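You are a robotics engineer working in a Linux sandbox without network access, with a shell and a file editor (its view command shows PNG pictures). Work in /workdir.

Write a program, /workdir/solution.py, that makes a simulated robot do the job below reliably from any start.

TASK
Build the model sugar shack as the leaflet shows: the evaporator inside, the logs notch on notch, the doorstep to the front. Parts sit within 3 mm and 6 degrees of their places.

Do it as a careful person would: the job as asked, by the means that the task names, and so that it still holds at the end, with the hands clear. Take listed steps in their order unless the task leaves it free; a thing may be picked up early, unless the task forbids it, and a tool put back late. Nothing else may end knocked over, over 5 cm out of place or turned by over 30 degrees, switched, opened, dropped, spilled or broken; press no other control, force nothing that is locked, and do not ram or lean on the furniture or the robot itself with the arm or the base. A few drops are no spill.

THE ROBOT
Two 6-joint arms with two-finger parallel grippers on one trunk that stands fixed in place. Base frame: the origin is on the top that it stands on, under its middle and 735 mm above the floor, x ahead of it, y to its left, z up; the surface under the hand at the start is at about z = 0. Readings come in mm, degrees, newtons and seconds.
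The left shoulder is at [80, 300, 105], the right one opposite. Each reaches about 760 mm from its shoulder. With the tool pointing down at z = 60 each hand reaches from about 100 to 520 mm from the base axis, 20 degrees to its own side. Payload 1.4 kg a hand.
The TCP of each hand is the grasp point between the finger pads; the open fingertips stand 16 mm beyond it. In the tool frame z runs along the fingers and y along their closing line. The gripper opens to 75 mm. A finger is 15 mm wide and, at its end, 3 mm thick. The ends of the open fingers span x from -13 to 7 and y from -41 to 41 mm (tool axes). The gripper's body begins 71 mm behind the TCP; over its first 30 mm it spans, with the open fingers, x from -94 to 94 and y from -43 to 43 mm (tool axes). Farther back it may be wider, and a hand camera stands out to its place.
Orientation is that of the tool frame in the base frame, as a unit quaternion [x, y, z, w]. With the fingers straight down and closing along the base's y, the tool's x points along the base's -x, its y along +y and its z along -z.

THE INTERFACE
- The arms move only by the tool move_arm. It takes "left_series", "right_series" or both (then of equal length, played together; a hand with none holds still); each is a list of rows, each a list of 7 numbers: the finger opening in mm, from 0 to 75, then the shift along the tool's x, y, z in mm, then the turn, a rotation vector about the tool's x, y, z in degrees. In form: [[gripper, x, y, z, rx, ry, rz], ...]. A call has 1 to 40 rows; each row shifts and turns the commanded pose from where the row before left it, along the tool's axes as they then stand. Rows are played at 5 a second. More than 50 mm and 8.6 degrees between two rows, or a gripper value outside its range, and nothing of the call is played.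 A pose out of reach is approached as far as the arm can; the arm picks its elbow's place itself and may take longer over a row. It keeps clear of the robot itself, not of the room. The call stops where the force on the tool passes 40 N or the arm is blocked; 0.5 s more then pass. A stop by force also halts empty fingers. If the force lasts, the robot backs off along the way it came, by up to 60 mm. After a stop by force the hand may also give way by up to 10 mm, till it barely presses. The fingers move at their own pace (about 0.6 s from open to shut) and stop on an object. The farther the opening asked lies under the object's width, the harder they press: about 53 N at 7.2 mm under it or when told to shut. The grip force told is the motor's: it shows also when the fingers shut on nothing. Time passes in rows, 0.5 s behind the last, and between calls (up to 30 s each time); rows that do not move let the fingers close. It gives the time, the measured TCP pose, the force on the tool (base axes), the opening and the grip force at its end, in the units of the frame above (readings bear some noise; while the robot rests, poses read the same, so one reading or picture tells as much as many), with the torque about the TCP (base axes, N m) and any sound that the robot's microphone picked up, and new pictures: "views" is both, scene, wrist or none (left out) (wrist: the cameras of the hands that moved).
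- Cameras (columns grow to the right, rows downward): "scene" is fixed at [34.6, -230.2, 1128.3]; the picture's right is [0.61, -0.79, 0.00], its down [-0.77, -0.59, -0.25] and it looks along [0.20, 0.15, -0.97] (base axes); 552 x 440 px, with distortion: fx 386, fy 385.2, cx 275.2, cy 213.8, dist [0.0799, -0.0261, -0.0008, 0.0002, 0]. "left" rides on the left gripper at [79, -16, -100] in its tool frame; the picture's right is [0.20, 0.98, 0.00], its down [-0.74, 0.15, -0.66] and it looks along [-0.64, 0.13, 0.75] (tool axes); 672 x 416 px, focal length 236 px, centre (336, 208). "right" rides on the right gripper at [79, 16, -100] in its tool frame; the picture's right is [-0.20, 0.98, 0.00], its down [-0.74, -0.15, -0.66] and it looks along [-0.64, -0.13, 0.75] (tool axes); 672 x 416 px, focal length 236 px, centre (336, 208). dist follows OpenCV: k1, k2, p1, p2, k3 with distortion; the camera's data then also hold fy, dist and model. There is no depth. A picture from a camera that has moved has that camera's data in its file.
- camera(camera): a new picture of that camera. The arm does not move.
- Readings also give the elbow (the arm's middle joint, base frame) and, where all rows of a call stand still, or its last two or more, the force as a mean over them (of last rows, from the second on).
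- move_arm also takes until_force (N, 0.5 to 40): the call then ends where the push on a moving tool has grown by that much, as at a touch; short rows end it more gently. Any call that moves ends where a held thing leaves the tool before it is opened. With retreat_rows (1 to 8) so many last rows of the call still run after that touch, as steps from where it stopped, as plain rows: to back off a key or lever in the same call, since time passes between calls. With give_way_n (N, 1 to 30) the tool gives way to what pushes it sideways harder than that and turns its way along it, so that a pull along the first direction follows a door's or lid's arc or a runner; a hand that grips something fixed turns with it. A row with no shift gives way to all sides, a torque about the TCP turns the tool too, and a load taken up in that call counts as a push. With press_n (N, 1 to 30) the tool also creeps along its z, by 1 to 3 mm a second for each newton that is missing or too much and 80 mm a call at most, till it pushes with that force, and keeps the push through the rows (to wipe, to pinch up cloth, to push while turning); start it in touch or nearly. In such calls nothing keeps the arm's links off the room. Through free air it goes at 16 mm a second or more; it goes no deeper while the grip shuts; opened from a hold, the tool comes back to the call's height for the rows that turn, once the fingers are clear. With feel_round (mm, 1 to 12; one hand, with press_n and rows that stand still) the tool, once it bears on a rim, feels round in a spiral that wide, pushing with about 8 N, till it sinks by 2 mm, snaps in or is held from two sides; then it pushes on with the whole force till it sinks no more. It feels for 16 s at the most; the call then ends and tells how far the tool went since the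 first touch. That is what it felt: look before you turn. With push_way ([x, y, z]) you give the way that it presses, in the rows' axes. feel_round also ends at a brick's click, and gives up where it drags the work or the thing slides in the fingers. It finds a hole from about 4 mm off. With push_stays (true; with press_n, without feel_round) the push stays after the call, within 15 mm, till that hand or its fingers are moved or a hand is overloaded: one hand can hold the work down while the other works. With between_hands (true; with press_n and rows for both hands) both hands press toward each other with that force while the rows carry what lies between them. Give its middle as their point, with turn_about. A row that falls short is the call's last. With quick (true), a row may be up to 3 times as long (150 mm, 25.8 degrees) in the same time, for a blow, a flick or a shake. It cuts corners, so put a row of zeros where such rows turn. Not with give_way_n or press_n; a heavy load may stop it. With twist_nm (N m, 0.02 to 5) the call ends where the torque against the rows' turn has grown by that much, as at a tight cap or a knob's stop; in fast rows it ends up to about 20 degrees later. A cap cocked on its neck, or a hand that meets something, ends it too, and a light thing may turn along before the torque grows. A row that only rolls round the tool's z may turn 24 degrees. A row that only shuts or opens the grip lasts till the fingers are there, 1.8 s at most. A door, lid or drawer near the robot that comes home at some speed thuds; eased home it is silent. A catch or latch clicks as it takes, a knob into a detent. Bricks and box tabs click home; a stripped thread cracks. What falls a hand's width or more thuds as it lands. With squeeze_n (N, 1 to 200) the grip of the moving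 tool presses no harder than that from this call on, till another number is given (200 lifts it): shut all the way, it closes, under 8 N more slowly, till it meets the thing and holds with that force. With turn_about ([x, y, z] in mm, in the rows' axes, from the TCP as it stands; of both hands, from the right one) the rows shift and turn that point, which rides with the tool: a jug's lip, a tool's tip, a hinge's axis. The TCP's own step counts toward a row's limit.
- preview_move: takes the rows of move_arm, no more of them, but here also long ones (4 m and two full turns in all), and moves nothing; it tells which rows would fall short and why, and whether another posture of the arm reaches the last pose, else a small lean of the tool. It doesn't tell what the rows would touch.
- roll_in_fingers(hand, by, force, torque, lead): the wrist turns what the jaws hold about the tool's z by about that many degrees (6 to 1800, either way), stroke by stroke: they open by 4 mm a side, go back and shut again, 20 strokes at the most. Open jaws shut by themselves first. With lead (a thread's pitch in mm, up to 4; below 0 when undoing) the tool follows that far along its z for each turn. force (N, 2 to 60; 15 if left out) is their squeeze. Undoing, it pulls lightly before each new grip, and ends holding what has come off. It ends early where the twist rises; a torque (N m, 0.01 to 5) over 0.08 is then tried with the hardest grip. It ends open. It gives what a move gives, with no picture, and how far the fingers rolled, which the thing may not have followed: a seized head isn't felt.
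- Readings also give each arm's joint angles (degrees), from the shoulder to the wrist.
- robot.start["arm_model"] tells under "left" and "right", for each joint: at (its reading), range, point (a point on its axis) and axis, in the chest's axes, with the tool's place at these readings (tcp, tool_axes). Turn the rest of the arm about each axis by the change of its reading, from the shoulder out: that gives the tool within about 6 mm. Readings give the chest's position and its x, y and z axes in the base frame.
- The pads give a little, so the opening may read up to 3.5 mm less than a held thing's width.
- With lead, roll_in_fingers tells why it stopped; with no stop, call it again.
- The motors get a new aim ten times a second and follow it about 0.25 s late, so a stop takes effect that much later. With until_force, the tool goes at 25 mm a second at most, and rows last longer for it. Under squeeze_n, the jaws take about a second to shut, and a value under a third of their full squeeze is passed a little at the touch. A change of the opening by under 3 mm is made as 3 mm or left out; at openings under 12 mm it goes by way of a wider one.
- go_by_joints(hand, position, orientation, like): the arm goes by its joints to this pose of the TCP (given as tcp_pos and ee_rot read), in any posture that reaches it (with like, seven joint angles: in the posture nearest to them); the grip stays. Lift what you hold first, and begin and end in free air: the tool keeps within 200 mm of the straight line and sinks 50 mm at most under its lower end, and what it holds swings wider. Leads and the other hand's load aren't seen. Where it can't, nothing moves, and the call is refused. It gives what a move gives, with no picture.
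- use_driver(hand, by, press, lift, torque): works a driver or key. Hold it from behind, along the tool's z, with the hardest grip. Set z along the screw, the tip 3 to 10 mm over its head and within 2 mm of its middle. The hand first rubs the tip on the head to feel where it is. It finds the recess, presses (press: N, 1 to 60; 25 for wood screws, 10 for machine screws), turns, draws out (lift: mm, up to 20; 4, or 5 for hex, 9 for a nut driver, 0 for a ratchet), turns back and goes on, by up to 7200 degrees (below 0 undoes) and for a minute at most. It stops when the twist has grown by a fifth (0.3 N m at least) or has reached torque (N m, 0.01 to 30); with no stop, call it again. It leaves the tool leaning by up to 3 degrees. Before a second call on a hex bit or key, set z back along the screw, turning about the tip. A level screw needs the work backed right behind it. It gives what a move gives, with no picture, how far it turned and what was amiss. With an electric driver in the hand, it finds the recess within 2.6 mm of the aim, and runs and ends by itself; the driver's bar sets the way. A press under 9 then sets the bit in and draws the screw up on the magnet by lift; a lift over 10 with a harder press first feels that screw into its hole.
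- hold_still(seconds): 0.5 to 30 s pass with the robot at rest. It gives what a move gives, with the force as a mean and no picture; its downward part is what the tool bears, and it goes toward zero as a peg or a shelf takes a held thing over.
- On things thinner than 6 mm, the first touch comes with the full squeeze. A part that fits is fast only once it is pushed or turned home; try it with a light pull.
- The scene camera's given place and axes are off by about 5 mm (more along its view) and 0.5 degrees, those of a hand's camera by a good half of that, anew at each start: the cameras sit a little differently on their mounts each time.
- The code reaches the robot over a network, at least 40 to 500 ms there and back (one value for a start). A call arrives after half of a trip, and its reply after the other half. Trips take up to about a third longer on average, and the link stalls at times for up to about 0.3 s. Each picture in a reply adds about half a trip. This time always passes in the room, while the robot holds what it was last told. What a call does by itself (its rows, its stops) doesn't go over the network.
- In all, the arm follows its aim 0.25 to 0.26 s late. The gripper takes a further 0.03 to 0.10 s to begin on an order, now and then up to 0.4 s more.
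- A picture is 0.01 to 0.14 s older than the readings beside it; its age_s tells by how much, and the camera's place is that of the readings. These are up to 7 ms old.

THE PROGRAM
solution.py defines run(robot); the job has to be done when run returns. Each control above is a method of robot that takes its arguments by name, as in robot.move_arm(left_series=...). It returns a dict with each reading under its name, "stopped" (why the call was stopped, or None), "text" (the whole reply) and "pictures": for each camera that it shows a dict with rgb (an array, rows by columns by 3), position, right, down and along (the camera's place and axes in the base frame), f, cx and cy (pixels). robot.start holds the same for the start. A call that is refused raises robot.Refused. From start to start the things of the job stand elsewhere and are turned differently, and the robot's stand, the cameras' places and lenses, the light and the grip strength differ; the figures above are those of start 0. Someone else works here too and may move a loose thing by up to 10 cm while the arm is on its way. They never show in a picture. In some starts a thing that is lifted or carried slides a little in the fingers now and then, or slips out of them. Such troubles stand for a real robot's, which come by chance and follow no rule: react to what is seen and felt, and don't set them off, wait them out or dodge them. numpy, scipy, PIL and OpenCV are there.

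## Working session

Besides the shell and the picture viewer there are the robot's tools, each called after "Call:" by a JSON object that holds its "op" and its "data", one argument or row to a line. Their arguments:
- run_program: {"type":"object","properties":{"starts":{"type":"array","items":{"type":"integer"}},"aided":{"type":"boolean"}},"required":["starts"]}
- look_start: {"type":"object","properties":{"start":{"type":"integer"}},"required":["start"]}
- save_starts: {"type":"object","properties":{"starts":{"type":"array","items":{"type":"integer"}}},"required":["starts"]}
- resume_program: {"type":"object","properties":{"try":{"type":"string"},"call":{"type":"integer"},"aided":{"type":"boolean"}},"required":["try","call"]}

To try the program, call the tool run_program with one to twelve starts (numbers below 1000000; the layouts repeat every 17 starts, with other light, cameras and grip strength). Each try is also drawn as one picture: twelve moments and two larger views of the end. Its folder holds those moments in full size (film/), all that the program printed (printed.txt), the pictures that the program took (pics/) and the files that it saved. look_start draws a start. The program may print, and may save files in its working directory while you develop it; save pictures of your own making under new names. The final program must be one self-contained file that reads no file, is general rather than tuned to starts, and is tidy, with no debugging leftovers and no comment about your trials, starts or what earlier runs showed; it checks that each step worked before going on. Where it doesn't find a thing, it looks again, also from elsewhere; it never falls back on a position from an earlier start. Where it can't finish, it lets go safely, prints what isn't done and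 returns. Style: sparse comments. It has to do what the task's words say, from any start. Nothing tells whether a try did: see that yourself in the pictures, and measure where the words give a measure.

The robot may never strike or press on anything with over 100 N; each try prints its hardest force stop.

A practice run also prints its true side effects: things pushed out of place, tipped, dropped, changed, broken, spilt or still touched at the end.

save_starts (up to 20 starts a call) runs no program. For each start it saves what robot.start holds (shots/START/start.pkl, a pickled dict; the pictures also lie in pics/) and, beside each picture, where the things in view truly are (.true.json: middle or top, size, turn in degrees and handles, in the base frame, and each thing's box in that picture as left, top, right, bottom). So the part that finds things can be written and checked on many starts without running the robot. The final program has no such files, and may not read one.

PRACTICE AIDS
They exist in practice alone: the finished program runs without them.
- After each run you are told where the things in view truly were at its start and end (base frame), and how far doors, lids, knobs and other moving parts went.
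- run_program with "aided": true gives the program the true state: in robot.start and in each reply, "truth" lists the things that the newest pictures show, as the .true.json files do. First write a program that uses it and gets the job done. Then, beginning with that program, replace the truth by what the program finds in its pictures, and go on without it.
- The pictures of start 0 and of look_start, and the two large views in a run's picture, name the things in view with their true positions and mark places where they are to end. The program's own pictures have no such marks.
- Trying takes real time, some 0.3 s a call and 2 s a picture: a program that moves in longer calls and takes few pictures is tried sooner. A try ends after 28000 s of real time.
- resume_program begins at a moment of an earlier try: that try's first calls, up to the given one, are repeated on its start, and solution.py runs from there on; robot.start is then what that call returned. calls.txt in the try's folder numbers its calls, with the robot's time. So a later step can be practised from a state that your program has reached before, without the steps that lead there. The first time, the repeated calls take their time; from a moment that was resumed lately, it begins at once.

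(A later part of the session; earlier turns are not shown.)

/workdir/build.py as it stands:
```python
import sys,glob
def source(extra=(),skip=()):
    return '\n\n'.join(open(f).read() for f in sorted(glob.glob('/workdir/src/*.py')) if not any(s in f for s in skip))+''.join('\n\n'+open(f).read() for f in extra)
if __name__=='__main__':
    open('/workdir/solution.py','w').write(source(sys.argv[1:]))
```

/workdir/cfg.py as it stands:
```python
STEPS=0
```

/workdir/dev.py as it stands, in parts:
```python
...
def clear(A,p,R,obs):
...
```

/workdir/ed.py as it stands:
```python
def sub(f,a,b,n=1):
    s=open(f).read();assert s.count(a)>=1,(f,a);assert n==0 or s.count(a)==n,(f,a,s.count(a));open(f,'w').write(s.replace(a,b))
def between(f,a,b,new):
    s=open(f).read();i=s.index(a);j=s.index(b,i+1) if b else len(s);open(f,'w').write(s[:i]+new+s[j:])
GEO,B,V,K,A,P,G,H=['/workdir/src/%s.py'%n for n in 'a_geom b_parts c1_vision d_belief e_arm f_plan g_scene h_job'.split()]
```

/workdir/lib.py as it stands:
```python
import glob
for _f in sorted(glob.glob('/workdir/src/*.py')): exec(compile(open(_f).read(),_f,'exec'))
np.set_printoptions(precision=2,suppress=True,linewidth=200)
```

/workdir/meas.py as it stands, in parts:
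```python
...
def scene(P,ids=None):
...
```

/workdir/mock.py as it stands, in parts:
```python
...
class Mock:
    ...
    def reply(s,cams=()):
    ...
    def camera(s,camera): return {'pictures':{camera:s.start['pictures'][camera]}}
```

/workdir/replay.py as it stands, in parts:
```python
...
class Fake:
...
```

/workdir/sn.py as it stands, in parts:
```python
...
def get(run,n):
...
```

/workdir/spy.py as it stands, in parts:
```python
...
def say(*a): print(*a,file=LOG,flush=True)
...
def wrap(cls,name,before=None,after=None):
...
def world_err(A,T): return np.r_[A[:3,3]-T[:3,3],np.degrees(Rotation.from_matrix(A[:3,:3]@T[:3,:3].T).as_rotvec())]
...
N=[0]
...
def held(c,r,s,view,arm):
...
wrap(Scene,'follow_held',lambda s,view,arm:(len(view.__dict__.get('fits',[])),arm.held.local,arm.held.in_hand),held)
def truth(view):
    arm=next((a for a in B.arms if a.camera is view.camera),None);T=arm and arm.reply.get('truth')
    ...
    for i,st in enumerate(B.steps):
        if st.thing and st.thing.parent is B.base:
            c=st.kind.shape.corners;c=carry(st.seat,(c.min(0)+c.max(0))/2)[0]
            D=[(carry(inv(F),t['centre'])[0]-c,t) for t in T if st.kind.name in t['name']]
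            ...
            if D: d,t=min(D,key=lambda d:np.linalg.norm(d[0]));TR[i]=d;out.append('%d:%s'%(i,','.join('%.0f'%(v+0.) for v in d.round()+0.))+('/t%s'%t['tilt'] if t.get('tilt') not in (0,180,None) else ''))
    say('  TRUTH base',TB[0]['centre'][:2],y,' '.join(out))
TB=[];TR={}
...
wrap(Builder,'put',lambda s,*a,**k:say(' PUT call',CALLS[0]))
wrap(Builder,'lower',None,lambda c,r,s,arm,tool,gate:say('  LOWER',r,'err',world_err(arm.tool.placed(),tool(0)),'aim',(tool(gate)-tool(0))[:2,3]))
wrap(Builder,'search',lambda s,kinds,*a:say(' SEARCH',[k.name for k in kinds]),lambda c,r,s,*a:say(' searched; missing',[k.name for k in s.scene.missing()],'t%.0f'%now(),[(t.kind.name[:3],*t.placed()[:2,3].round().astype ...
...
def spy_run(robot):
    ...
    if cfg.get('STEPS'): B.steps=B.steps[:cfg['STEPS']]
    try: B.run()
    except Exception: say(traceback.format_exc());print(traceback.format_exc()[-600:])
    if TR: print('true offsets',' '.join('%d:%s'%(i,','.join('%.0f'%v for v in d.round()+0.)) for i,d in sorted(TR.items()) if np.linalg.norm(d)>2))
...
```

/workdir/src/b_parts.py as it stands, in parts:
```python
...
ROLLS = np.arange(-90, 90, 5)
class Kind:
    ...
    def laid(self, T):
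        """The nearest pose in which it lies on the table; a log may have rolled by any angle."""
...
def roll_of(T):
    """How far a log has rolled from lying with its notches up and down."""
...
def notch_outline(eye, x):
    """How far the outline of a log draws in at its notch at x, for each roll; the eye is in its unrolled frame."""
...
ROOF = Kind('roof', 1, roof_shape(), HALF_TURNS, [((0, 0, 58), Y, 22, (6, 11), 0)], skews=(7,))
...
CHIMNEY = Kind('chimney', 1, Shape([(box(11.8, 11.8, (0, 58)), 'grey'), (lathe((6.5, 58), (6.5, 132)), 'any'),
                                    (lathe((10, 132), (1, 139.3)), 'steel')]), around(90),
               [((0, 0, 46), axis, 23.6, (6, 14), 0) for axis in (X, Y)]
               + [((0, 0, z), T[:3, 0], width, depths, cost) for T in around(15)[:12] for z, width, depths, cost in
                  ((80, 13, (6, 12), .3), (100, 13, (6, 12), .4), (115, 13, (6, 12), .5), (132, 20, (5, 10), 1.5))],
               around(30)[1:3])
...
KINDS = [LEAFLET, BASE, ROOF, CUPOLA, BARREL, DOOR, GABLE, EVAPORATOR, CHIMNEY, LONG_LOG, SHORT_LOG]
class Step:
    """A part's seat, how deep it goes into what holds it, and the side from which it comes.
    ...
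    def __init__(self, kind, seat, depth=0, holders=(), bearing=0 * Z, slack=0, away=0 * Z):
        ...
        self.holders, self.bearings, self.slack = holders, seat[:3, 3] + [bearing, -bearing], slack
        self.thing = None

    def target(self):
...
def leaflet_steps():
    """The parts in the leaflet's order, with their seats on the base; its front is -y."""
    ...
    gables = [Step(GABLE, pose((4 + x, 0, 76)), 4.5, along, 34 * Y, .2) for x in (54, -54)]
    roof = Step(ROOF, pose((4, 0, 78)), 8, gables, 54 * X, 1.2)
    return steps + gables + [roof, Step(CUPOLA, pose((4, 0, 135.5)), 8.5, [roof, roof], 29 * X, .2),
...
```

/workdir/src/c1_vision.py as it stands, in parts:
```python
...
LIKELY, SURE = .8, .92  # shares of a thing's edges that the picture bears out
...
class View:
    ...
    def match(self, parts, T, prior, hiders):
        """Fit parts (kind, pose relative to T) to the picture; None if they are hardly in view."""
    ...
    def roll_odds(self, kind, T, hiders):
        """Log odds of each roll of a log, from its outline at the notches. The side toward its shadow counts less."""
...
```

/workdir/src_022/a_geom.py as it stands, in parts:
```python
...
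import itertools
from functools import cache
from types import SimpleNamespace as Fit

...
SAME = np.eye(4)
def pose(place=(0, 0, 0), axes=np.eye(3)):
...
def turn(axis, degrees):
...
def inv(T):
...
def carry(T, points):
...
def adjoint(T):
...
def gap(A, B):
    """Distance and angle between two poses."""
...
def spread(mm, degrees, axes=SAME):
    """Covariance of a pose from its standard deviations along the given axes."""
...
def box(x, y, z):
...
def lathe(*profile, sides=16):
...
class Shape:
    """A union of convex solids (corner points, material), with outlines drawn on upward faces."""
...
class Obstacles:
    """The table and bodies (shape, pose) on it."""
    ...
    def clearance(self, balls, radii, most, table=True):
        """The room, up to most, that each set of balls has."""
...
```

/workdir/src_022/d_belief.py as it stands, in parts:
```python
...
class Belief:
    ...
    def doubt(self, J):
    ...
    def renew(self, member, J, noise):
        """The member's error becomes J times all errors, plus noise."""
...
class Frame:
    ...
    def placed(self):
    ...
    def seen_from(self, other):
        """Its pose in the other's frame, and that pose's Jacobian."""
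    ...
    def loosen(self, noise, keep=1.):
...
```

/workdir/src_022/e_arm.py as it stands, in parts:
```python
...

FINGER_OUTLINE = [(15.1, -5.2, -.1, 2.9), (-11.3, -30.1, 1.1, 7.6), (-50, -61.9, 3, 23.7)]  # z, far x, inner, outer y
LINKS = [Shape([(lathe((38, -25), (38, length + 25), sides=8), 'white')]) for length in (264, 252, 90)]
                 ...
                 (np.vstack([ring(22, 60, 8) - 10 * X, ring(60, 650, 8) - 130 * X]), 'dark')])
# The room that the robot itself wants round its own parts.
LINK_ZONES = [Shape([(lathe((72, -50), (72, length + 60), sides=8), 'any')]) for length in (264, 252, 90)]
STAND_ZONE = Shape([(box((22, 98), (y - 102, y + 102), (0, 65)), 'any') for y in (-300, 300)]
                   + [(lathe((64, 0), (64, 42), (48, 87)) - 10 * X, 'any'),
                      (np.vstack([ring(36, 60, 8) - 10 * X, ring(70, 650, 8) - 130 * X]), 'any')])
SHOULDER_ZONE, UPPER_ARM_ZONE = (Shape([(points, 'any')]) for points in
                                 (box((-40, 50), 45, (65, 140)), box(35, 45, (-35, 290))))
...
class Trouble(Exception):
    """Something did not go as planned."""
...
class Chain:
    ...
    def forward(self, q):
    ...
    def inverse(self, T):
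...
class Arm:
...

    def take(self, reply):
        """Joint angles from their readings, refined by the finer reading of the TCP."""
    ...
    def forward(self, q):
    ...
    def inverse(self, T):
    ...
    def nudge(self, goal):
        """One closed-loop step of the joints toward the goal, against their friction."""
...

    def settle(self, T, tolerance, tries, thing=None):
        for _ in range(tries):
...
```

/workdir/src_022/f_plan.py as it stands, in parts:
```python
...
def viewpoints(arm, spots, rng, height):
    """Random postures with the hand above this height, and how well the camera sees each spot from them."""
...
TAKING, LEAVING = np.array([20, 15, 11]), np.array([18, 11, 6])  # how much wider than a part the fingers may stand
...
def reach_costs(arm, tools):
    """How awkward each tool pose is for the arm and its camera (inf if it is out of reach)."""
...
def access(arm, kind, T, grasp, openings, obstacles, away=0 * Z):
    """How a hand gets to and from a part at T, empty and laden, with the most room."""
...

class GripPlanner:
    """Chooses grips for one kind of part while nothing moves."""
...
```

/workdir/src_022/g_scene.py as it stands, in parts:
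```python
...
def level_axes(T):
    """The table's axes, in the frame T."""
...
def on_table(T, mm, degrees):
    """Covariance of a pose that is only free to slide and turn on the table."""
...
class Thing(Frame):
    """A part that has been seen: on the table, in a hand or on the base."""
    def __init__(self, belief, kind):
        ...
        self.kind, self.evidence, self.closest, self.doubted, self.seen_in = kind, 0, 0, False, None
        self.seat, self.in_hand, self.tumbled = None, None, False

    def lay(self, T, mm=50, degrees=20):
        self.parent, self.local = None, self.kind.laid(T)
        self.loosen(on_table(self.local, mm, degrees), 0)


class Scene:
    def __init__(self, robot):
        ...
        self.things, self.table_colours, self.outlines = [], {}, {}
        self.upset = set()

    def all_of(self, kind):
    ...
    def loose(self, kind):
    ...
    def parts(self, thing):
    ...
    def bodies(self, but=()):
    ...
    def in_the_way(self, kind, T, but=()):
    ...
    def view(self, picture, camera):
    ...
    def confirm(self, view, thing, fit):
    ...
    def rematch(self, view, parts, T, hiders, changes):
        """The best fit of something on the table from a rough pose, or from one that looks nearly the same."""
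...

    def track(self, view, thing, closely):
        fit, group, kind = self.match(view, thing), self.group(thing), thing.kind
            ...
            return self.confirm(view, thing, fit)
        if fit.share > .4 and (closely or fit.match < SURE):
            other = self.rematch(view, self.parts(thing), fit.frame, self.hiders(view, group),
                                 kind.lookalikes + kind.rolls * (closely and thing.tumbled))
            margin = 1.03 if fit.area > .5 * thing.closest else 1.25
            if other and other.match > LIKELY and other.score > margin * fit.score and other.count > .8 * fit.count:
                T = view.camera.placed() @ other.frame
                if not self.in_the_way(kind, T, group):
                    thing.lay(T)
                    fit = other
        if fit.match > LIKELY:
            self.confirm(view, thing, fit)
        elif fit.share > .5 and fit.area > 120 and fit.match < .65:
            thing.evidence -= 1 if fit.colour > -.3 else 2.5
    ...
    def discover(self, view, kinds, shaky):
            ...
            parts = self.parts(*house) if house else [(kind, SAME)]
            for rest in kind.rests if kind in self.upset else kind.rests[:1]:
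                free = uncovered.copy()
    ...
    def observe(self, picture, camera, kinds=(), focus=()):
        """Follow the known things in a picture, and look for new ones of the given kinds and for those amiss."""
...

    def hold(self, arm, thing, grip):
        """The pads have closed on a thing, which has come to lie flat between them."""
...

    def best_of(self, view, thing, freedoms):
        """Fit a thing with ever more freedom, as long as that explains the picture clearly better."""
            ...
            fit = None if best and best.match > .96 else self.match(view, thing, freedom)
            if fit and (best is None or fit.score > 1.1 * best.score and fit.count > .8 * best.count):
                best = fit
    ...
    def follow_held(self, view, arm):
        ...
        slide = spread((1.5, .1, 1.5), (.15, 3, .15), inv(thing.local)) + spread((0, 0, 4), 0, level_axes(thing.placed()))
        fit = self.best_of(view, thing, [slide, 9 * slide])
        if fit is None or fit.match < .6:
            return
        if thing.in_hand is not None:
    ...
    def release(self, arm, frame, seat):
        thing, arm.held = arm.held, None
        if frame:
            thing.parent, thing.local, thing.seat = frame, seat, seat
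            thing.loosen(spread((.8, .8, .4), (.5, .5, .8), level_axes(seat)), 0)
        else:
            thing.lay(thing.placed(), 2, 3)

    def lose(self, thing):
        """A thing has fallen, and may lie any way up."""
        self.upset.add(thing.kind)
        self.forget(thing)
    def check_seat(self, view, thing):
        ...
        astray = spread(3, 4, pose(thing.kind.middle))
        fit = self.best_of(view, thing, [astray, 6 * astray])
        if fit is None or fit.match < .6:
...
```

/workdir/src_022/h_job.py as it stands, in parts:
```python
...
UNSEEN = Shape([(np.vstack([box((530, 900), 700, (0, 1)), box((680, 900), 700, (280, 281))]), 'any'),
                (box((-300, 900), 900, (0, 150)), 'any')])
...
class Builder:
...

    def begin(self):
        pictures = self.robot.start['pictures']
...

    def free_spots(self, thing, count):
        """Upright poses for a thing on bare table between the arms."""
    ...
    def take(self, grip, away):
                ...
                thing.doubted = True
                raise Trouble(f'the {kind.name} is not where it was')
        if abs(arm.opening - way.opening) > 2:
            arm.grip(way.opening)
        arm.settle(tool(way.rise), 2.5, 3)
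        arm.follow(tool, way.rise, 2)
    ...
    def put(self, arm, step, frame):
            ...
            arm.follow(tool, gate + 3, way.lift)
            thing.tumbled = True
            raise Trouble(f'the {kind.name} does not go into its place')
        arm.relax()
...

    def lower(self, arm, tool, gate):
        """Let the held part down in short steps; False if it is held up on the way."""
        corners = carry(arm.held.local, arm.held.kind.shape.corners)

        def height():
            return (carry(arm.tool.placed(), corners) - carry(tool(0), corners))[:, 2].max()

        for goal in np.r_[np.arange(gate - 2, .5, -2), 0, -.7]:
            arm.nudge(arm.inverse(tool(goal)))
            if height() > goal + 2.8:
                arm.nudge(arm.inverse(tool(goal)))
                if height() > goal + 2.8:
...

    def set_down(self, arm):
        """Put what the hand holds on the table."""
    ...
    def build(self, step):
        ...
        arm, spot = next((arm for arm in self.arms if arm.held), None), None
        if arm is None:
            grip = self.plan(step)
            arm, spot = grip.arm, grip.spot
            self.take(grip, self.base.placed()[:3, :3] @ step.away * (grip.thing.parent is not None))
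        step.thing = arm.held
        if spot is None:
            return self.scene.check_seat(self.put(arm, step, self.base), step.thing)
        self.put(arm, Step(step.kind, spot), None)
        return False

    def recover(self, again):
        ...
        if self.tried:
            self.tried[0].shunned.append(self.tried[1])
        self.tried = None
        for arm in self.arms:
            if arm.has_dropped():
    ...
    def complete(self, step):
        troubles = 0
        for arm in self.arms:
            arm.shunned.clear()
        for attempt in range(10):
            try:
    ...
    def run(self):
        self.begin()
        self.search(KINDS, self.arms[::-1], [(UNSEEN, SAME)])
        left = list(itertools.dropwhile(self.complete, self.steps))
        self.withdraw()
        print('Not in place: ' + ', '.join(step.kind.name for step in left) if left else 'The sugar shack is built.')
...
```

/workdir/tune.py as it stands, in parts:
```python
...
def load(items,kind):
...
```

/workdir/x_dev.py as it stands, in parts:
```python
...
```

```bash
cd /workdir && cat > e2.py <<'EOF'
from ed import *
# scene
sub(G,'''        self.seat, self.in_hand, self.tumbled = None, None, False

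    def lay(self, T, mm=50, degrees=20):
        self.parent, self.local = None, self.kind.laid(T)
        self.loosen(on_table(self.local, mm, degrees), 0)
''','''        self.seat, self.in_hand = None, None
        self.disturb()

    def lay(self, T, mm=50, degrees=20):
        self.parent, self.local = None, self.kind.laid(T)
        self.loosen(on_table(self.local, mm, degrees), 0)
        self.disturb()

    def disturb(self):
        self.roll_odds, self.disturbed = 2.5 * (ROLLS == 0), True

    def roll_chances(self):
        chances = np.exp(self.roll_odds - self.roll_odds.max())
        return chances / chances.sum()

    def roll_unsure(self):
        near = abs((ROLLS - roll_of(self.local) + 90) % 180 - 90) < 12
        return self.kind.notch and self.disturbed and self.roll_chances() @ near < .93

    def weigh_roll(self, odds):
        """Take in evidence of how a log has rolled; returns the turn to the likeliest roll."""
        self.roll_odds = self.roll_odds + odds
        change = turn(X, ROLLS[self.roll_odds.argmax()] - roll_of(self.local))
        self.local = self.local @ change
        self.belief.renew(self, adjoint(inv(change)) @ np.eye(len(self.belief.P))[self.slot], 0)
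        return change
''')
between(G,'''        if fit.share > .4 and (closely''','''        if fit.match > LIKELY:
            self.confirm''','''        if fit.share > .4 and (closely or fit.match < SURE):
            other = self.rematch(view, self.parts(thing), fit.frame, self.hiders(view, group), kind.lookalikes)
            margin = 1.03 if fit.area > .5 * thing.closest else 1.25
            if (other and other.match > LIKELY - .1 * bool(kind.notch) and other.score > margin * fit.score
                    and other.count > .8 * fit.count and gap(other.frame, fit.frame)[0] + kind.shape.size / 100 * gap(other.frame, fit.frame)[1] > 2):
                T = view.camera.placed() @ other.frame
                if not self.in_the_way(kind, T, group):
                    thing.lay(T)
                    fit = other
        if kind.notch and fit.match > .62:
            fit = self.rolled(view, thing, fit)
''')
sub(G,'''    def track(self, view, thing, closely):''','''    def rolled(self, view, thing, fit):
        """Judge how far a log has rolled, and fit it again if that is news."""
        hiders = self.hiders(view, [thing])
        change = thing.weigh_roll(view.roll_odds(thing.kind, fit.frame, hiders))
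        if gap(SAME, change)[1] < 3:
            return fit
        T = fit.frame @ change
        return view.match(self.parts(thing), T, self.belief.doubt(thing.seen_from(view.camera)[1]), hiders) or fit

    def track(self, view, thing, closely):''')
sub(G,'''                thing.lay(T)
                thing.tumbled = kind in self.upset
                self.confirm(view, thing, fit)
''','''                thing.lay(T)
                self.confirm(view, thing, fit)
                if kind.notch:
                    self.rolled(view, thing, fit)
''')
sub(G,"for rest in kind.rests if kind in self.upset else kind.rests[:1]:","for rest in kind.rests if kind in self.upset or kind.notch and self.under_way else kind.rests[:1]:")
sub(G,"        self.upset = set()\n","        self.upset, self.under_way = set(), False\n")
sub(G,'''    def hold(self, arm, thing, grip):''','''    def start_work(self):
        """What has been found so far lies as it was laid out."""
        self.under_way = True
        for thing in self.things:
            thing.roll_odds, thing.disturbed = thing.roll_odds + 3 * (ROLLS == 0), False

    def disturb_around(self, place):
        for thing in self.things:
            if thing.parent is None and np.linalg.norm(thing.local[:2, 3] - place[:2]) < 170:
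                thing.disturb()

    def hold(self, arm, thing, grip):''')
sub(G,"fit.score > 1.1 * best.score and fit.count > .8 * best.count):","fit.score > margin * best.score and fit.count > .8 * best.count):")
sub(G,"def best_of(self, view, thing, freedoms):","def best_of(self, view, thing, freedoms, margin):")
sub(G,"[slide, 9 * slide])","[slide, 9 * slide], 1.1)")
sub(G,"[astray, 6 * astray])","[astray, 6 * astray], 1.35)")
sub(G,"        if fit is None or fit.match < .6:\n            if fit and fit.share","        if fit is None or fit.match < .7:\n            if fit and fit.match < .6 and fit.share")
# zones
sub(A,'''# The room that the robot itself wants round its own parts.
''','')
sub(A,'''FINGER_OUTLINE =''','''class Zone(Shape):
    """Room that the robot itself wants round its own parts. Some of it is dared when nothing else is left."""
    dared = 0

    def distance(self, points):
        return super().distance(points) + Zone.dared


FINGER_OUTLINE =''')
sub(A,"LINK_ZONES = [Shape(","LINK_ZONES = [Zone(");sub(A,"STAND_ZONE = Shape([(box((22, 98), (y - 102, y + 102), (0, 65)), 'any') for y in (-300, 300)]\n                   + [(lathe((64, 0), (64, 42), (48, 87)) - 10 * X, 'any'),\n                      (np","STAND_ZONE = Zone([(box((22, 98), (y - 102, y + 102), (0, 65)), 'any') for y in (-300, 300)]\n                  + [(lathe((64, 0), (64, 42), (48, 87)) - 10 * X, 'any'),\n                     (np")
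sub(A,"UPPER_ARM_ZONE = (Shape(","UPPER_ARM_ZONE = (Zone(")
# planner
between(P,'class GripPlanner:',None,'''class Site:
    """What each grip costs each arm at one end of a carry. The room round a grip is checked only when asked.

    The places are (pose, the thing that lies there or None), and obstacles(arm, thing) tells what else is near."""

    def __init__(self, arms, kind, places, taking, obstacles, away=0 * Z):
        self.arms, self.kind, self.places, self.taking, self.obstacles, self.away = arms, kind, places, taking, obstacles, away
        self.grasps, self.known = kind.picks if taking else kind.grasps, {}
        self.costs = np.array([np.concatenate([reach_costs(arm, T @ self.grasps) + kind.costs / 2 for arm in arms])
                               for T, _ in places])
        self.unchecked = np.ones(self.costs.shape, bool)
        self.least, self.open = self.costs.min(0), self.unchecked[0].copy()

    def option(self, k):
        a, g = divmod(k, len(self.grasps))
        return self.arms[a], g, self.costs[:, k].argmin()

    def check(self, k):
        arm, g, i = self.option(k)
        (T, thing), grip = self.places[i], self.kind.grips[g]
        openings = grip.span + TAKING if self.taking else grip.width + LEAVING
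        key = arm, thing, openings[0], np.int32(np.rint(T @ self.grasps[g] * (50, 50, 50, 2))).tobytes()
        if key not in self.known:
            self.known[key] = access(arm, self.kind, T, self.grasps[g], openings, self.obstacles(arm, thing), self.away).cost
        self.costs[i, k] += self.known[key]
        self.unchecked[i, k] = False
        i = self.costs[:, k].argmin()
        self.least[k], self.open[k] = self.costs[i, k], self.unchecked[i, k]


def best_grip(start, end, limit, effort):
    """A cheap grip under the limit that serves at both sites, or None. It grows less choosy as it goes on."""
    known, best = len(start.known) + len(end.known), None
    while True:
        spent, costs = len(start.known) + len(end.known) - known, start.least + end.least
        ranks = np.where(costs < limit, costs + (.05 + spent / 400) * (1. * start.open + end.open), np.inf)
        k = ranks.argmin()
        if ranks[k] == np.inf or spent > effort:
            return None
        if not start.open[k] and not end.open[k]:
            arm, g, i = start.option(k)
            return Fit(**{**vars(start.kind.grips[g]), 'cost': costs[k]}, arm=arm, thing=start.places[i][1], spot=None)
        max([site for site in (end, start) if site.open[k]], key=lambda site: len(site.known)).check(k)
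''')
sub(P,"known, best = len(start.known) + len(end.known), None","known = len(start.known) + len(end.known)")
between(H,'    def free_spots','    def take(','''    def free_spots(self, thing, count, roll=0):
        """Poses for a thing on bare table between the arms."""
        others = Obstacles([(STAND_ZONE, SAME)] + self.scene.bodies([thing]))
        for _ in range(count * 10):
            T = pose((self.rng.uniform(120, 480), self.rng.uniform(-330, 330), 0)) @ turn(Z, self.rng.uniform(0, 360))
            T = T @ thing.kind.rests[0] @ turn(X, roll)
            if others.clearance(carry(T, thing.kind.skin)[None], 0, 32, table=False)[0] > 21 + 10 * bool(thing.kind.notch):
                count -= 1
                yield T
            if not count:
                break

    def inspect(self, log):
        """Look at a log from its sides till it is clear how far it has rolled."""
        notches = np.array([-1, 1]) * log.kind.notch
        for _ in range(4):
            if log not in self.scene.things or log.doubted or not log.roll_unsure():
                break
            level, chances, options = log.local @ turn(X, -roll_of(log.local)), log.roll_chances(), []
            for arm in self.arms:
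                postures, sights = viewpoints(arm, carry(level, notches[:, None] * X), self.rng, 45)
                eyes, gains = (inv(level) @ arm.forward(postures) @ arm.camera.local)[:, :3, 3], 0
                for x, sight in zip(notches, sights.T):
                    outlines = notch_outline(eyes, x)
                    scatter = abs(outlines - (outlines @ chances)[:, None]) @ chances
                    gains += (sight > 0) * scatter / (.25 + np.linalg.norm(eyes - x * X, axis=1) / 500) ** 2
                best = np.argsort(-gains)[:40]
                best = best[arm.clearance(postures[best], self.obstacles(arm), 75) > 20][:3]
                options += [(gains[k] * (1 + (abs(arm.q - arm.parking).max() > 4)), arm, postures[k]) for k in best]
            for _, arm, posture in sorted(options, key=lambda option: -option[0]):
                with suppress(Trouble):
                    self.go(arm, posture, 75)
                    self.look(arm)
                    break
        log.disturbed = False

    def plan(self, step):
        """A grip that brings a part to its place, or else to a spot on the table from where it is better taken."""
        kind, base, obstacles = step.kind, self.base.placed(), cache(self.obstacles)
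        things = [thing for thing in self.scene.loose(kind) if not thing.doubted]
        things = [step.thing] if step.thing in self.scene.things and not step.thing.doubted else things
        if not things:
            raise Trouble(f'no {kind.name} is to be found')

        def site(poses, thing, taking=False, away=0 * Z):
            return Site(self.arms, kind, [(T, thing) for T in poses], taking, obstacles, away)

        away, only = base[:3, :3] @ step.away, things[0] if len(things) == 1 else None
        seat = site(base @ step.seat @ kind.symmetries, only, away=away)
        start = Site(self.arms, kind, [(thing.placed(), thing) for thing in things], True, obstacles,
                     away * (things[0].parent is not None))
        best = best_grip(start, seat, np.inf, 2000)
        if best and best.cost < 2.2:
            return best
        thing = best.thing if best else things[self.rng.integers(len(things))]
        if not only:
            start = site([thing.placed()], thing, True)
        roll = max(abs(roll_of(thing.placed())) - 35, 0) * bool(kind.notch)
        limit = best.cost - 1 if best else 12
        for spot in self.free_spots(thing, 25 if best else 60, roll):
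            second = Fit(cost=roll / 20) if roll else best_grip(site([spot], thing, True), seat, limit, 150)
            first = second and best_grip(start, site(spot @ kind.symmetries, thing), 2 * (limit - second.cost), 100)
            if first:
                best, limit = first, second.cost + .5 * first.cost - .2
                best.spot = spot
        if best is None:
            Zone.dared = min(Zone.dared + 4, 8)
            raise Trouble(f'no hand can bring the {kind.name} to its place')
        return best

''')
sub(GEO,"from functools import cache\n","from contextlib import suppress\nfrom functools import cache\n")
sub(H,'''                raise Trouble(f'the {kind.name} is not where it was')
''','''                raise Trouble(f'the {kind.name} is not where it was')
            if thing.parent is None and thing.roll_unsure():
                raise Trouble(f'the {kind.name} may have rolled')
''')
sub(H,'''            if frame:
                self.look(arm, focus=holders)
                arm.settle(tool(gate + 1.5), .8, 2, thing)
                arm.settle(tool(gate), .45, 6, thing)
            seated = self.lower(arm, tool, gate) or not frame
''','''            if frame:
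                self.look_afresh(arm, holders)
                arm.settle(tool(gate + 1.5), .8, 2, thing)
                arm.settle(tool(gate), .45, 6, thing)
            self.lower(arm, tool, gate)
            if frame:
                self.look_afresh(arm, holders)
            seated = not frame or arm.above(tool(0)) < 2.2
''')
sub(H,"            thing.tumbled = True\n","")
between(H,'    def lower(','    def set_down','''    def lower(self, arm, tool, gate):
        """Let the held part down in short steps, till it is there or held up."""
        for goal in np.r_[np.arange(gate - 2, .5, -2), 0, -.7]:
            for _ in range(2):
                arm.nudge(arm.inverse(tool(goal)))
                if arm.above(tool(0)) < goal + 2.8:
                    break
            else:
                break

''')
sub(H,'''    def begin(self):''','''    def look_afresh(self, arm, focus):
        """A look that does not trust the joints' readings, which a touch falsifies."""
        arm.tool.loosen(spread((.4, .4, 1.3), .15, level_axes(arm.tool.placed())))
        self.look(arm, focus=focus)

    def begin(self):''')
sub(A,'''    def settle(self''','''    def above(self, T):
        """How much higher any corner of the held thing is than tool pose T would put it."""
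        corners = carry(self.held.local, self.held.kind.shape.corners)
        return (carry(self.tool.placed(), corners) - carry(T, corners))[:, 2].max()

    def settle(self''')
sub(H,'''        if arm is None:
            grip = self.plan(step)
''','''        if arm is None:
            for thing in self.scene.loose(step.kind):
                self.inspect(thing)
            grip = self.plan(step)
''')
sub(H,'''            self.tried[0].shunned.append(self.tried[1])
''','''            self.tried[0].shunned.append(self.tried[1])
            self.scene.disturb_around(self.tried[1][:3, 3])
''')
sub(H,'''        troubles = 0
''','''        troubles = Zone.dared = 0
''')
sub(H,"for attempt in range(10):","for attempt in range(14):")
sub(H,"[(UNSEEN, SAME)])\n","[(UNSEEN, SAME)])\n        self.scene.start_work()\n")
sub(B,"roof = Step(ROOF, pose((4, 0, 78))","roof = Step(ROOF, pose((4, 0, 78.4))")
sub('spy.py',"wrap(Builder,'lower',None,lambda c,r,s,arm,tool,gate:say('  LOWER',r,'err',world_err(arm.tool.placed(),tool(0)),'aim',(tool(gate)-tool(0))[:2,3]))",
"""def lowered(c,r,s,arm,tool,gate): LOW[:]=[tool];say('  felt %.1f'%arm.above(tool(0)),'err',world_err(arm.tool.placed(),tool(0)))
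LOW=[]
wrap(Builder,'lower',None,lowered)
def afresh(c,r,s,arm,focus):
    if LOW and arm.held and arm.above(LOW[0](0))<14 and c:
        h=arm.above(LOW[0](0));say('  LOWER',h<2.2,'err',np.r_[world_err(arm.tool.placed(),LOW[0](0))[:2],h],world_err(arm.tool.placed(),LOW[0](0))[2:])
        try: truth(Fit(camera=arm.camera),arm.held)
        except Exception: say(traceback.format_exc()[-300:].replace('Traceback','TB'))
    LOW[:]=[]
wrap(Builder,'look_afresh',lambda s,arm,focus:bool(LOW),afresh)
wrap(Builder,'put',lambda s,*a:LOW.clear())
wrap(Builder,'inspect',lambda s,t:(t.roll_unsure(),N[0]),lambda c,r,s,t:c[0] and say(' INSPECTED',t.kind.name,t.local[:2,3].round(),'roll %.0f'%roll_of(t.local),'looks',N[0]-c[1],'chances',(t.roll_chances()*100).round().astype(int).tolist(),'true',[(x['centre'],x['tilt']) for a in s.arms for x in a.reply.get('truth') or [] if np.linalg.norm(x['centre']-t.local[:3,3])<12]))""")
sub('spy.py',"def truth(view):","def truth(view,held=None):")
sub('spy.py',"        if st.thing and st.thing.parent is B.base:\n            c=st.kind","        if st.thing and (st.thing is held if held else st.thing.parent is B.base):\n            c=st.kind")
sub('spy.py',"say('  TRUTH base',","say('  held truth' if held else '  TRUTH base',")
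EOF
python3 e2.py && cat > plantest.py <<'EOF'
import os;os.environ['OMP_NUM_THREADS']='1';os.environ['OPENBLAS_NUM_THREADS']='1'
from replay import *
from multiprocessing import Pool
def setup(i):
    B=Builder(Fake(geo.load(i)));S=B.scene;L=pickle.load(open(f'shots/{i}/things.pkl','rb'))
    for k in KINDS:
        for n,T,e in sorted([l for l in L if l[0]==k.name],key=lambda l:-l[2])[:k.count]:
            t=Thing(S.belief,k);t.lay(T,1,1);t.evidence=5;S.things.append(t)
    S.start_work();return B
def f(i):
    B=setup(i);out=[];t0=time.time()
    for st in B.steps:
        Zone.dared=0
        for tries in range(5):
            t1=time.time()
            try: g=B.plan(st)
            except Trouble: out.append('%s-XXX(%.0fs)'%(st.kind.name[:2],time.time()-t1));continue
            if g.cost>2.2 or g.spot is not None or st.kind is CHIMNEY: out.append('%s%s%.1f%s%s%s(%.0fs)'%(st.kind.name[:2],g.arm.side[0].upper(),g.cost,'~%d'%round((g.span-g.width)/.6) if g.span>g.width else '','' if g.spot is None else '*',' w%d z%d t%d'%(g.width,g.grasp[2,3],np.degrees(np.arccos(-g.grasp[2,2]))) if st.kind is CHIMNEY else '',time.time()-t1))
            if g.spot is None: g.thing.parent,g.thing.local=B.base,st.seat;break
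            g.thing.lay(g.spot,1,1);st.thing=g.thing
        else: break
    print('%2d'%i,' '.join(out),'%.0fs'%(time.time()-t0),flush=True)
if __name__=='__main__':
    with Pool(2) as p: p.map(f,[int(a) for a in sys.argv[1:]] or range(17),1)
EOF
time python3 -c "
from lib import *
print([(k.name,len(k.grips)) for k in KINDS],[len(k.rests) for k in KINDS])"; time python3 plantest.py
```

```text
[('leaflet', 0), ('base', 0), ('roof', 132), ('cupola', 288), ('barrel', 1296), ('door', 244), ('gable', 1728), ('evaporator', 288), ('chimney', 3860), ('long log', 16704), ('short log', 15552)] [1, 1, 4, 4, 3, 6, 3, 4, 3, 2, 2]
 1 gaR1.6~14*(1s) gaR0.1*(1s) roR1.0~7*(1s) cuR0.1*(0s) chR1.2 w13 z83 t29(0s) 12s
 0 chR0.3* w23 z47 t19(2s) chL2.1 w20 z137 t20(0s) 12s
 3 chR3.3 w20 z136 t40(0s) 9s
 2 gaR0.1*(1s) gaR1.1*(1s) chR0.2* w23 z47 t19(2s) chL0.6 w23 z55 t19(0s) 13s
 5 gaR3.0~14*(2s) baR0.4*(3s) chR0.9 w13 z83 t29(0s) 15s
 6 chR3.2 w20 z136 t40(1s) 9s
 4 baR0.2*(7s) baR0.0*(6s) baR0.1*(5s) chR1.9 w20 z137 t20(0s) 29s
 7 roR0.1*(0s) chR1.5 w13 z83 t29(1s) 10s
 8 chR2.4 w20 z137 t20(2s) 9s
 9 shL0.3*(3s) baR3.0(3s) chR0.6 w23 z55 t19(0s) 13s
10 baR0.3*(5s) chR0.9 w13 z83 t29(0s) 15s
11 chR2.0 w13 z83 t19(0s) 9s
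12 loL1.4*(9s) gaR1.6~20*(1s) roR0.0*(0s) chR1.0 w13 z83 t29(0s) 18s
13 shL0.2*(2s) shL0.2*(2s) shL0.2*(4s) gaR1.7~14*(1s) chR0.6 w23 z55 t19(0s) 17s
14 chR2.1 w20 z137 t20(0s) 7s
15 cuR0.1*(0s) chR0.2* w23 z47 t19(2s) chL1.2 w13 z88 t30(0s) 9s
16 cuR1.7~8*(2s) chR1.7 w13 z88 t29(1s) 12s
real	0m3.712s
user	0m3.992s
sys	0m0.110s

real	1m55.668s
user	3m38.001s
sys	0m0.321s
```

```bash
cd /workdir && cat > e3.py <<'EOF'
from ed import *
sub(H,"        if best and best.cost < 2.2:\n","        if best and best.cost < 2.2 + 3 * step.stopovers:\n")
sub(B,"        self.thing = None\n","        self.thing, self.stopovers = None, 0\n")
sub(H,"        self.put(arm, Step(step.kind, spot), None)\n","        self.put(arm, Step(step.kind, spot), None)\n        step.stopovers += spot[2, 2] > .99\n")
sub('spy.py',"    try: B.run()\n","""    try:
        if cfg.get('RESUME'): resume(B.robot,*cfg['RESUME'])
        else: B.run()
""")
open('spy.py','a').write('''
def resume(robot,run,n,last=20):
    global B
    s=snap.load(globals(),'/workdir/runs/%s/snap/%03d.pkl'%(run,n));B=s['B'];N[0]=n;S=B.scene
    B.robot=S.robot=robot
    S.under_way=True
    for a in B.arms: a.robot=robot;a.reply=robot.start
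    for t in S.things:
        if not hasattr(t,'roll_odds'): t.roll_odds,t.disturbed=5.5*(ROLLS==0),False
    for st,new in zip(B.steps,leaflet_steps()): st.__dict__.setdefault('stopovers',0);st.seat=new.seat
    s['picture']['rgb']=cv2.imdecode(s['picture']['rgb'],1);S.observe(s['picture'],s['camera'],s['kinds'],s['focus'])
    B.begin=lambda:None;search=B.search;S.start_work=lambda:(B.__dict__.pop('search'),B.__dict__.pop('begin'),S.__dict__.pop('start_work'));B.search=lambda *a:None
    complete=Builder.complete
    Builder.complete=lambda s,st:True if s.steps.index(st)>=last or st.thing and st.thing.parent is s.base and not done[0] else (done.__setitem__(0,1),complete(s,st))[1]
    done=[0];B.run()
''')
EOF
python3 e3.py; python3 build.py x_dev.py; grep -n "STEP 19\|look #1[01][0-9]" runs/022_start0/trace.txt | cut -c1-60 | sed -n 1,22p
```

```text
1085:  look #100 left call 758 shift [ 1.12  0.45 -0.55 -0.0
1097:  look #101 right call 764 shift [-1.04 -0.28 -0.65 -0.
1112:  look #102 right call 778 shift [ 0.61 -0.15  0.04 -0.
1117:  look #103 right call 781 shift [-0.32  1.33 -1.29  0.
1122:  look #104 right call 784 shift [ 0.22 -0.34  1.83  0.
1142:  look #105 right call 803 shift [ 1.5  -0.98  1.27  0.
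1154:  look #106 right call 807 shift [-0.89 -0.06 -0.56 -0.
1170:  look #107 right call 819 shift [ 0.08 -0.05  0.37  0.
1178:  look #108 right call 822 shift [-0.1   0.52 -0.04 -0.
1187:  look #109 right call 827 shift [-1.35  0.5   0.05 -0.
1206:  look #110 right call 845 shift [ 0.85  0.53  1.77  0.
1213:STEP 19 chimney t1010 call 845
1218:  look #111 right call 850 shift [-0.53 -0.11 -0.24  0.
1235:  look #112 right call 864 shift [ 0.4  -0.03  2.   -0.
1242:  look #113 right call 867 shift [ 0.02 -0.2   1.    0.
1259:  look #114 right call 883 shift [-0.5  -0.21 -1.06 -0.
1261:STEP 19 chimney t1063 call 883
1268:  look #115 left call 889 shift [ 0.05  1.17  0.68  0.1
1290:  look #116 left call 908 shift [-0.33 -0.55  0.12 -0.0
1293:STEP 19 chimney t1101 call 908
1298:  look #117 left call 912 shift [ 0.85  0.36  0.15 -0.1
1319:  look #118 left call 930 shift [ 0.11 -0.6   0.08 -0.0
```

```bash
cd /workdir && python3 build.py && time python3 mocktest.py 0 4 5 12; tail -5 /tmp/mock0/trace.txt | cut -c1-200; cat > t54.py <<'EOF'
# offline: rolled log tracking, inspection choice and planning from a snapshot
from sn import *
import time
s=get('022_start16',92);S=s.S;B=s.B;S.under_way=True
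for t in S.things: t.roll_odds,t.disturbed=5.5*(ROLLS==0),False
for st in B.steps: st.stopovers=0
t=s.focus[0];t.disturb()
v=S.observe(s.picture,s.camera,s.kinds,s.focus)
print(t.seen_in is v,roll_of(t.local),(t.roll_chances()*100).round(),t.roll_unsure())
def go(arm,q,*a):
    level=t.local@turn(X,-roll_of(t.local));e=(inv(level)@arm.forward(q)@arm.camera.local)[:3,3];print(arm.side,q.round(),e.round(),np.degrees(np.arctan2(-e[1],e[2])).round())
B.go=go;B.look=lambda *a:None
t0=time.time();B.inspect(t);print(time.time()-t0)
t.disturb();t.weigh_roll(0);B.inspect(t)
for roll in (85,50,30,15):
    t.weigh_roll(-t.roll_odds+9*(ROLLS==roll));t0=time.time()
    g=B.plan(B.steps[13]);T=t.placed()@g.pick
    print(roll,g.arm.side,'cost %.1f'%g.cost,'lean %.0f'%np.degrees(np.arcsin(T[2,1])),g.grasp[:3,3],None if g.spot is None else (roll_of(g.spot),g.spot[:3,3]),time.time()-t0)
EOF
python3 t54.py
```

```text
The sugar shack is built.
t890 calls 879 pics 132
0 ['END t890 calls 879 pics 132 cpu 25'] ['chimney'] max plan cpu 2.3
The sugar shack is built.
t871 calls 867 pics 132
4 ['END t871 calls 867 pics 132 cpu 32'] ['barrel'] max plan cpu 6.1
The sugar shack is built.
t968 calls 909 pics 136
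5 ['END t968 calls 909 pics 136 cpu 58'] ['gable', 'barrel'] max plan cpu 3.6
The sugar shack is built.
t988 calls 955 pics 144
12 ['END t988 calls 955 pics 144 cpu 65'] ['long', 'gable', 'roof'] max plan cpu 9.1
       base shift rel tool [ 0.04  0.01  0.36 -0.03 -0.05  0.  ]
  SEATS 16:0.0,0.0,0.0 17:0.0,0.0,0.0 18:0.0,0.0,0.0 19:0.0,0.0,0.0
   nudge z430.6 err [-0.67 -0.62  0.48  0.09  0.01  0.12] dq [-0.02 -0.13  0.01  0.03  0.11 -0.  ] lag [-0.16 -0.56  0.48 -0.46 -0.47 -0.35]
  travel left t890 3 to [169. 599. 431.] q [-70. -12.  62.  62.  90.  -0.] err [-0.67 -0.62  0.48]
END t890 calls 879 pics 132 cpu 25
True 75.0607983499956 [15. 16.  6.  2.  1.  1.  0.  0.  0.  0.  0.  0.  0.  0.  0.  0.  0.  0.  2.  0.  0.  0.  0.  0.  0.  0.  0.  0.  1.  1.  2.  4. 11. 20.  8.  7.] True
left [  1.   6. 114.  75.  85.   0.] [-26. -32. 183.] 10.0
left [ 26.   8. 119.  73. 112. -39.] [ -1. -74. 190.] 21.0
left [-31.   6. 120.  78.  56.   0.] [ 15. -39. 203.] 11.0
left [ -6.  12. 115.  80. 103.   1.] [ 10. -36. 181.] 11.0
0.7181253433227539
left [-22.  -3. 127.  76.  89.  20.] [-14.  -9. 176.] 3.0
left [  1. -28. 134.  63.  81.  40.] [-91.  27. 179.] -9.0
left [-44.  -4. 124.  75.  65. -43.] [116.  23. 155.] -8.0
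left [ 19. -18. 124.  66.  84.  19.] [-78.  43. 185.] -13.0
85 left cost 2.9 lean -15 [ 0.   15.04  5.47] (np.float64(50.0), array([330.59, 246.21,   9.  ])) 8.39395785331726
50 left cost 2.9 lean -20 [ 0.    8.   13.86] (np.float64(15.0), array([400.44, 160.49,   9.  ])) 7.323686122894287
30 left cost 2.7 lean 20 [-0.    2.78 15.76] None 11.61016297340393
15 left cost 1.6 lean -15 [ 0.  0. 16.] None 1.0154476165771484
real	1m11.896s
user	2m4.279s
sys	0m2.374s
```

```bash
cd /workdir && cat cfg.py && python3 build.py x_dev.py
```

```text
STEPS=0
```

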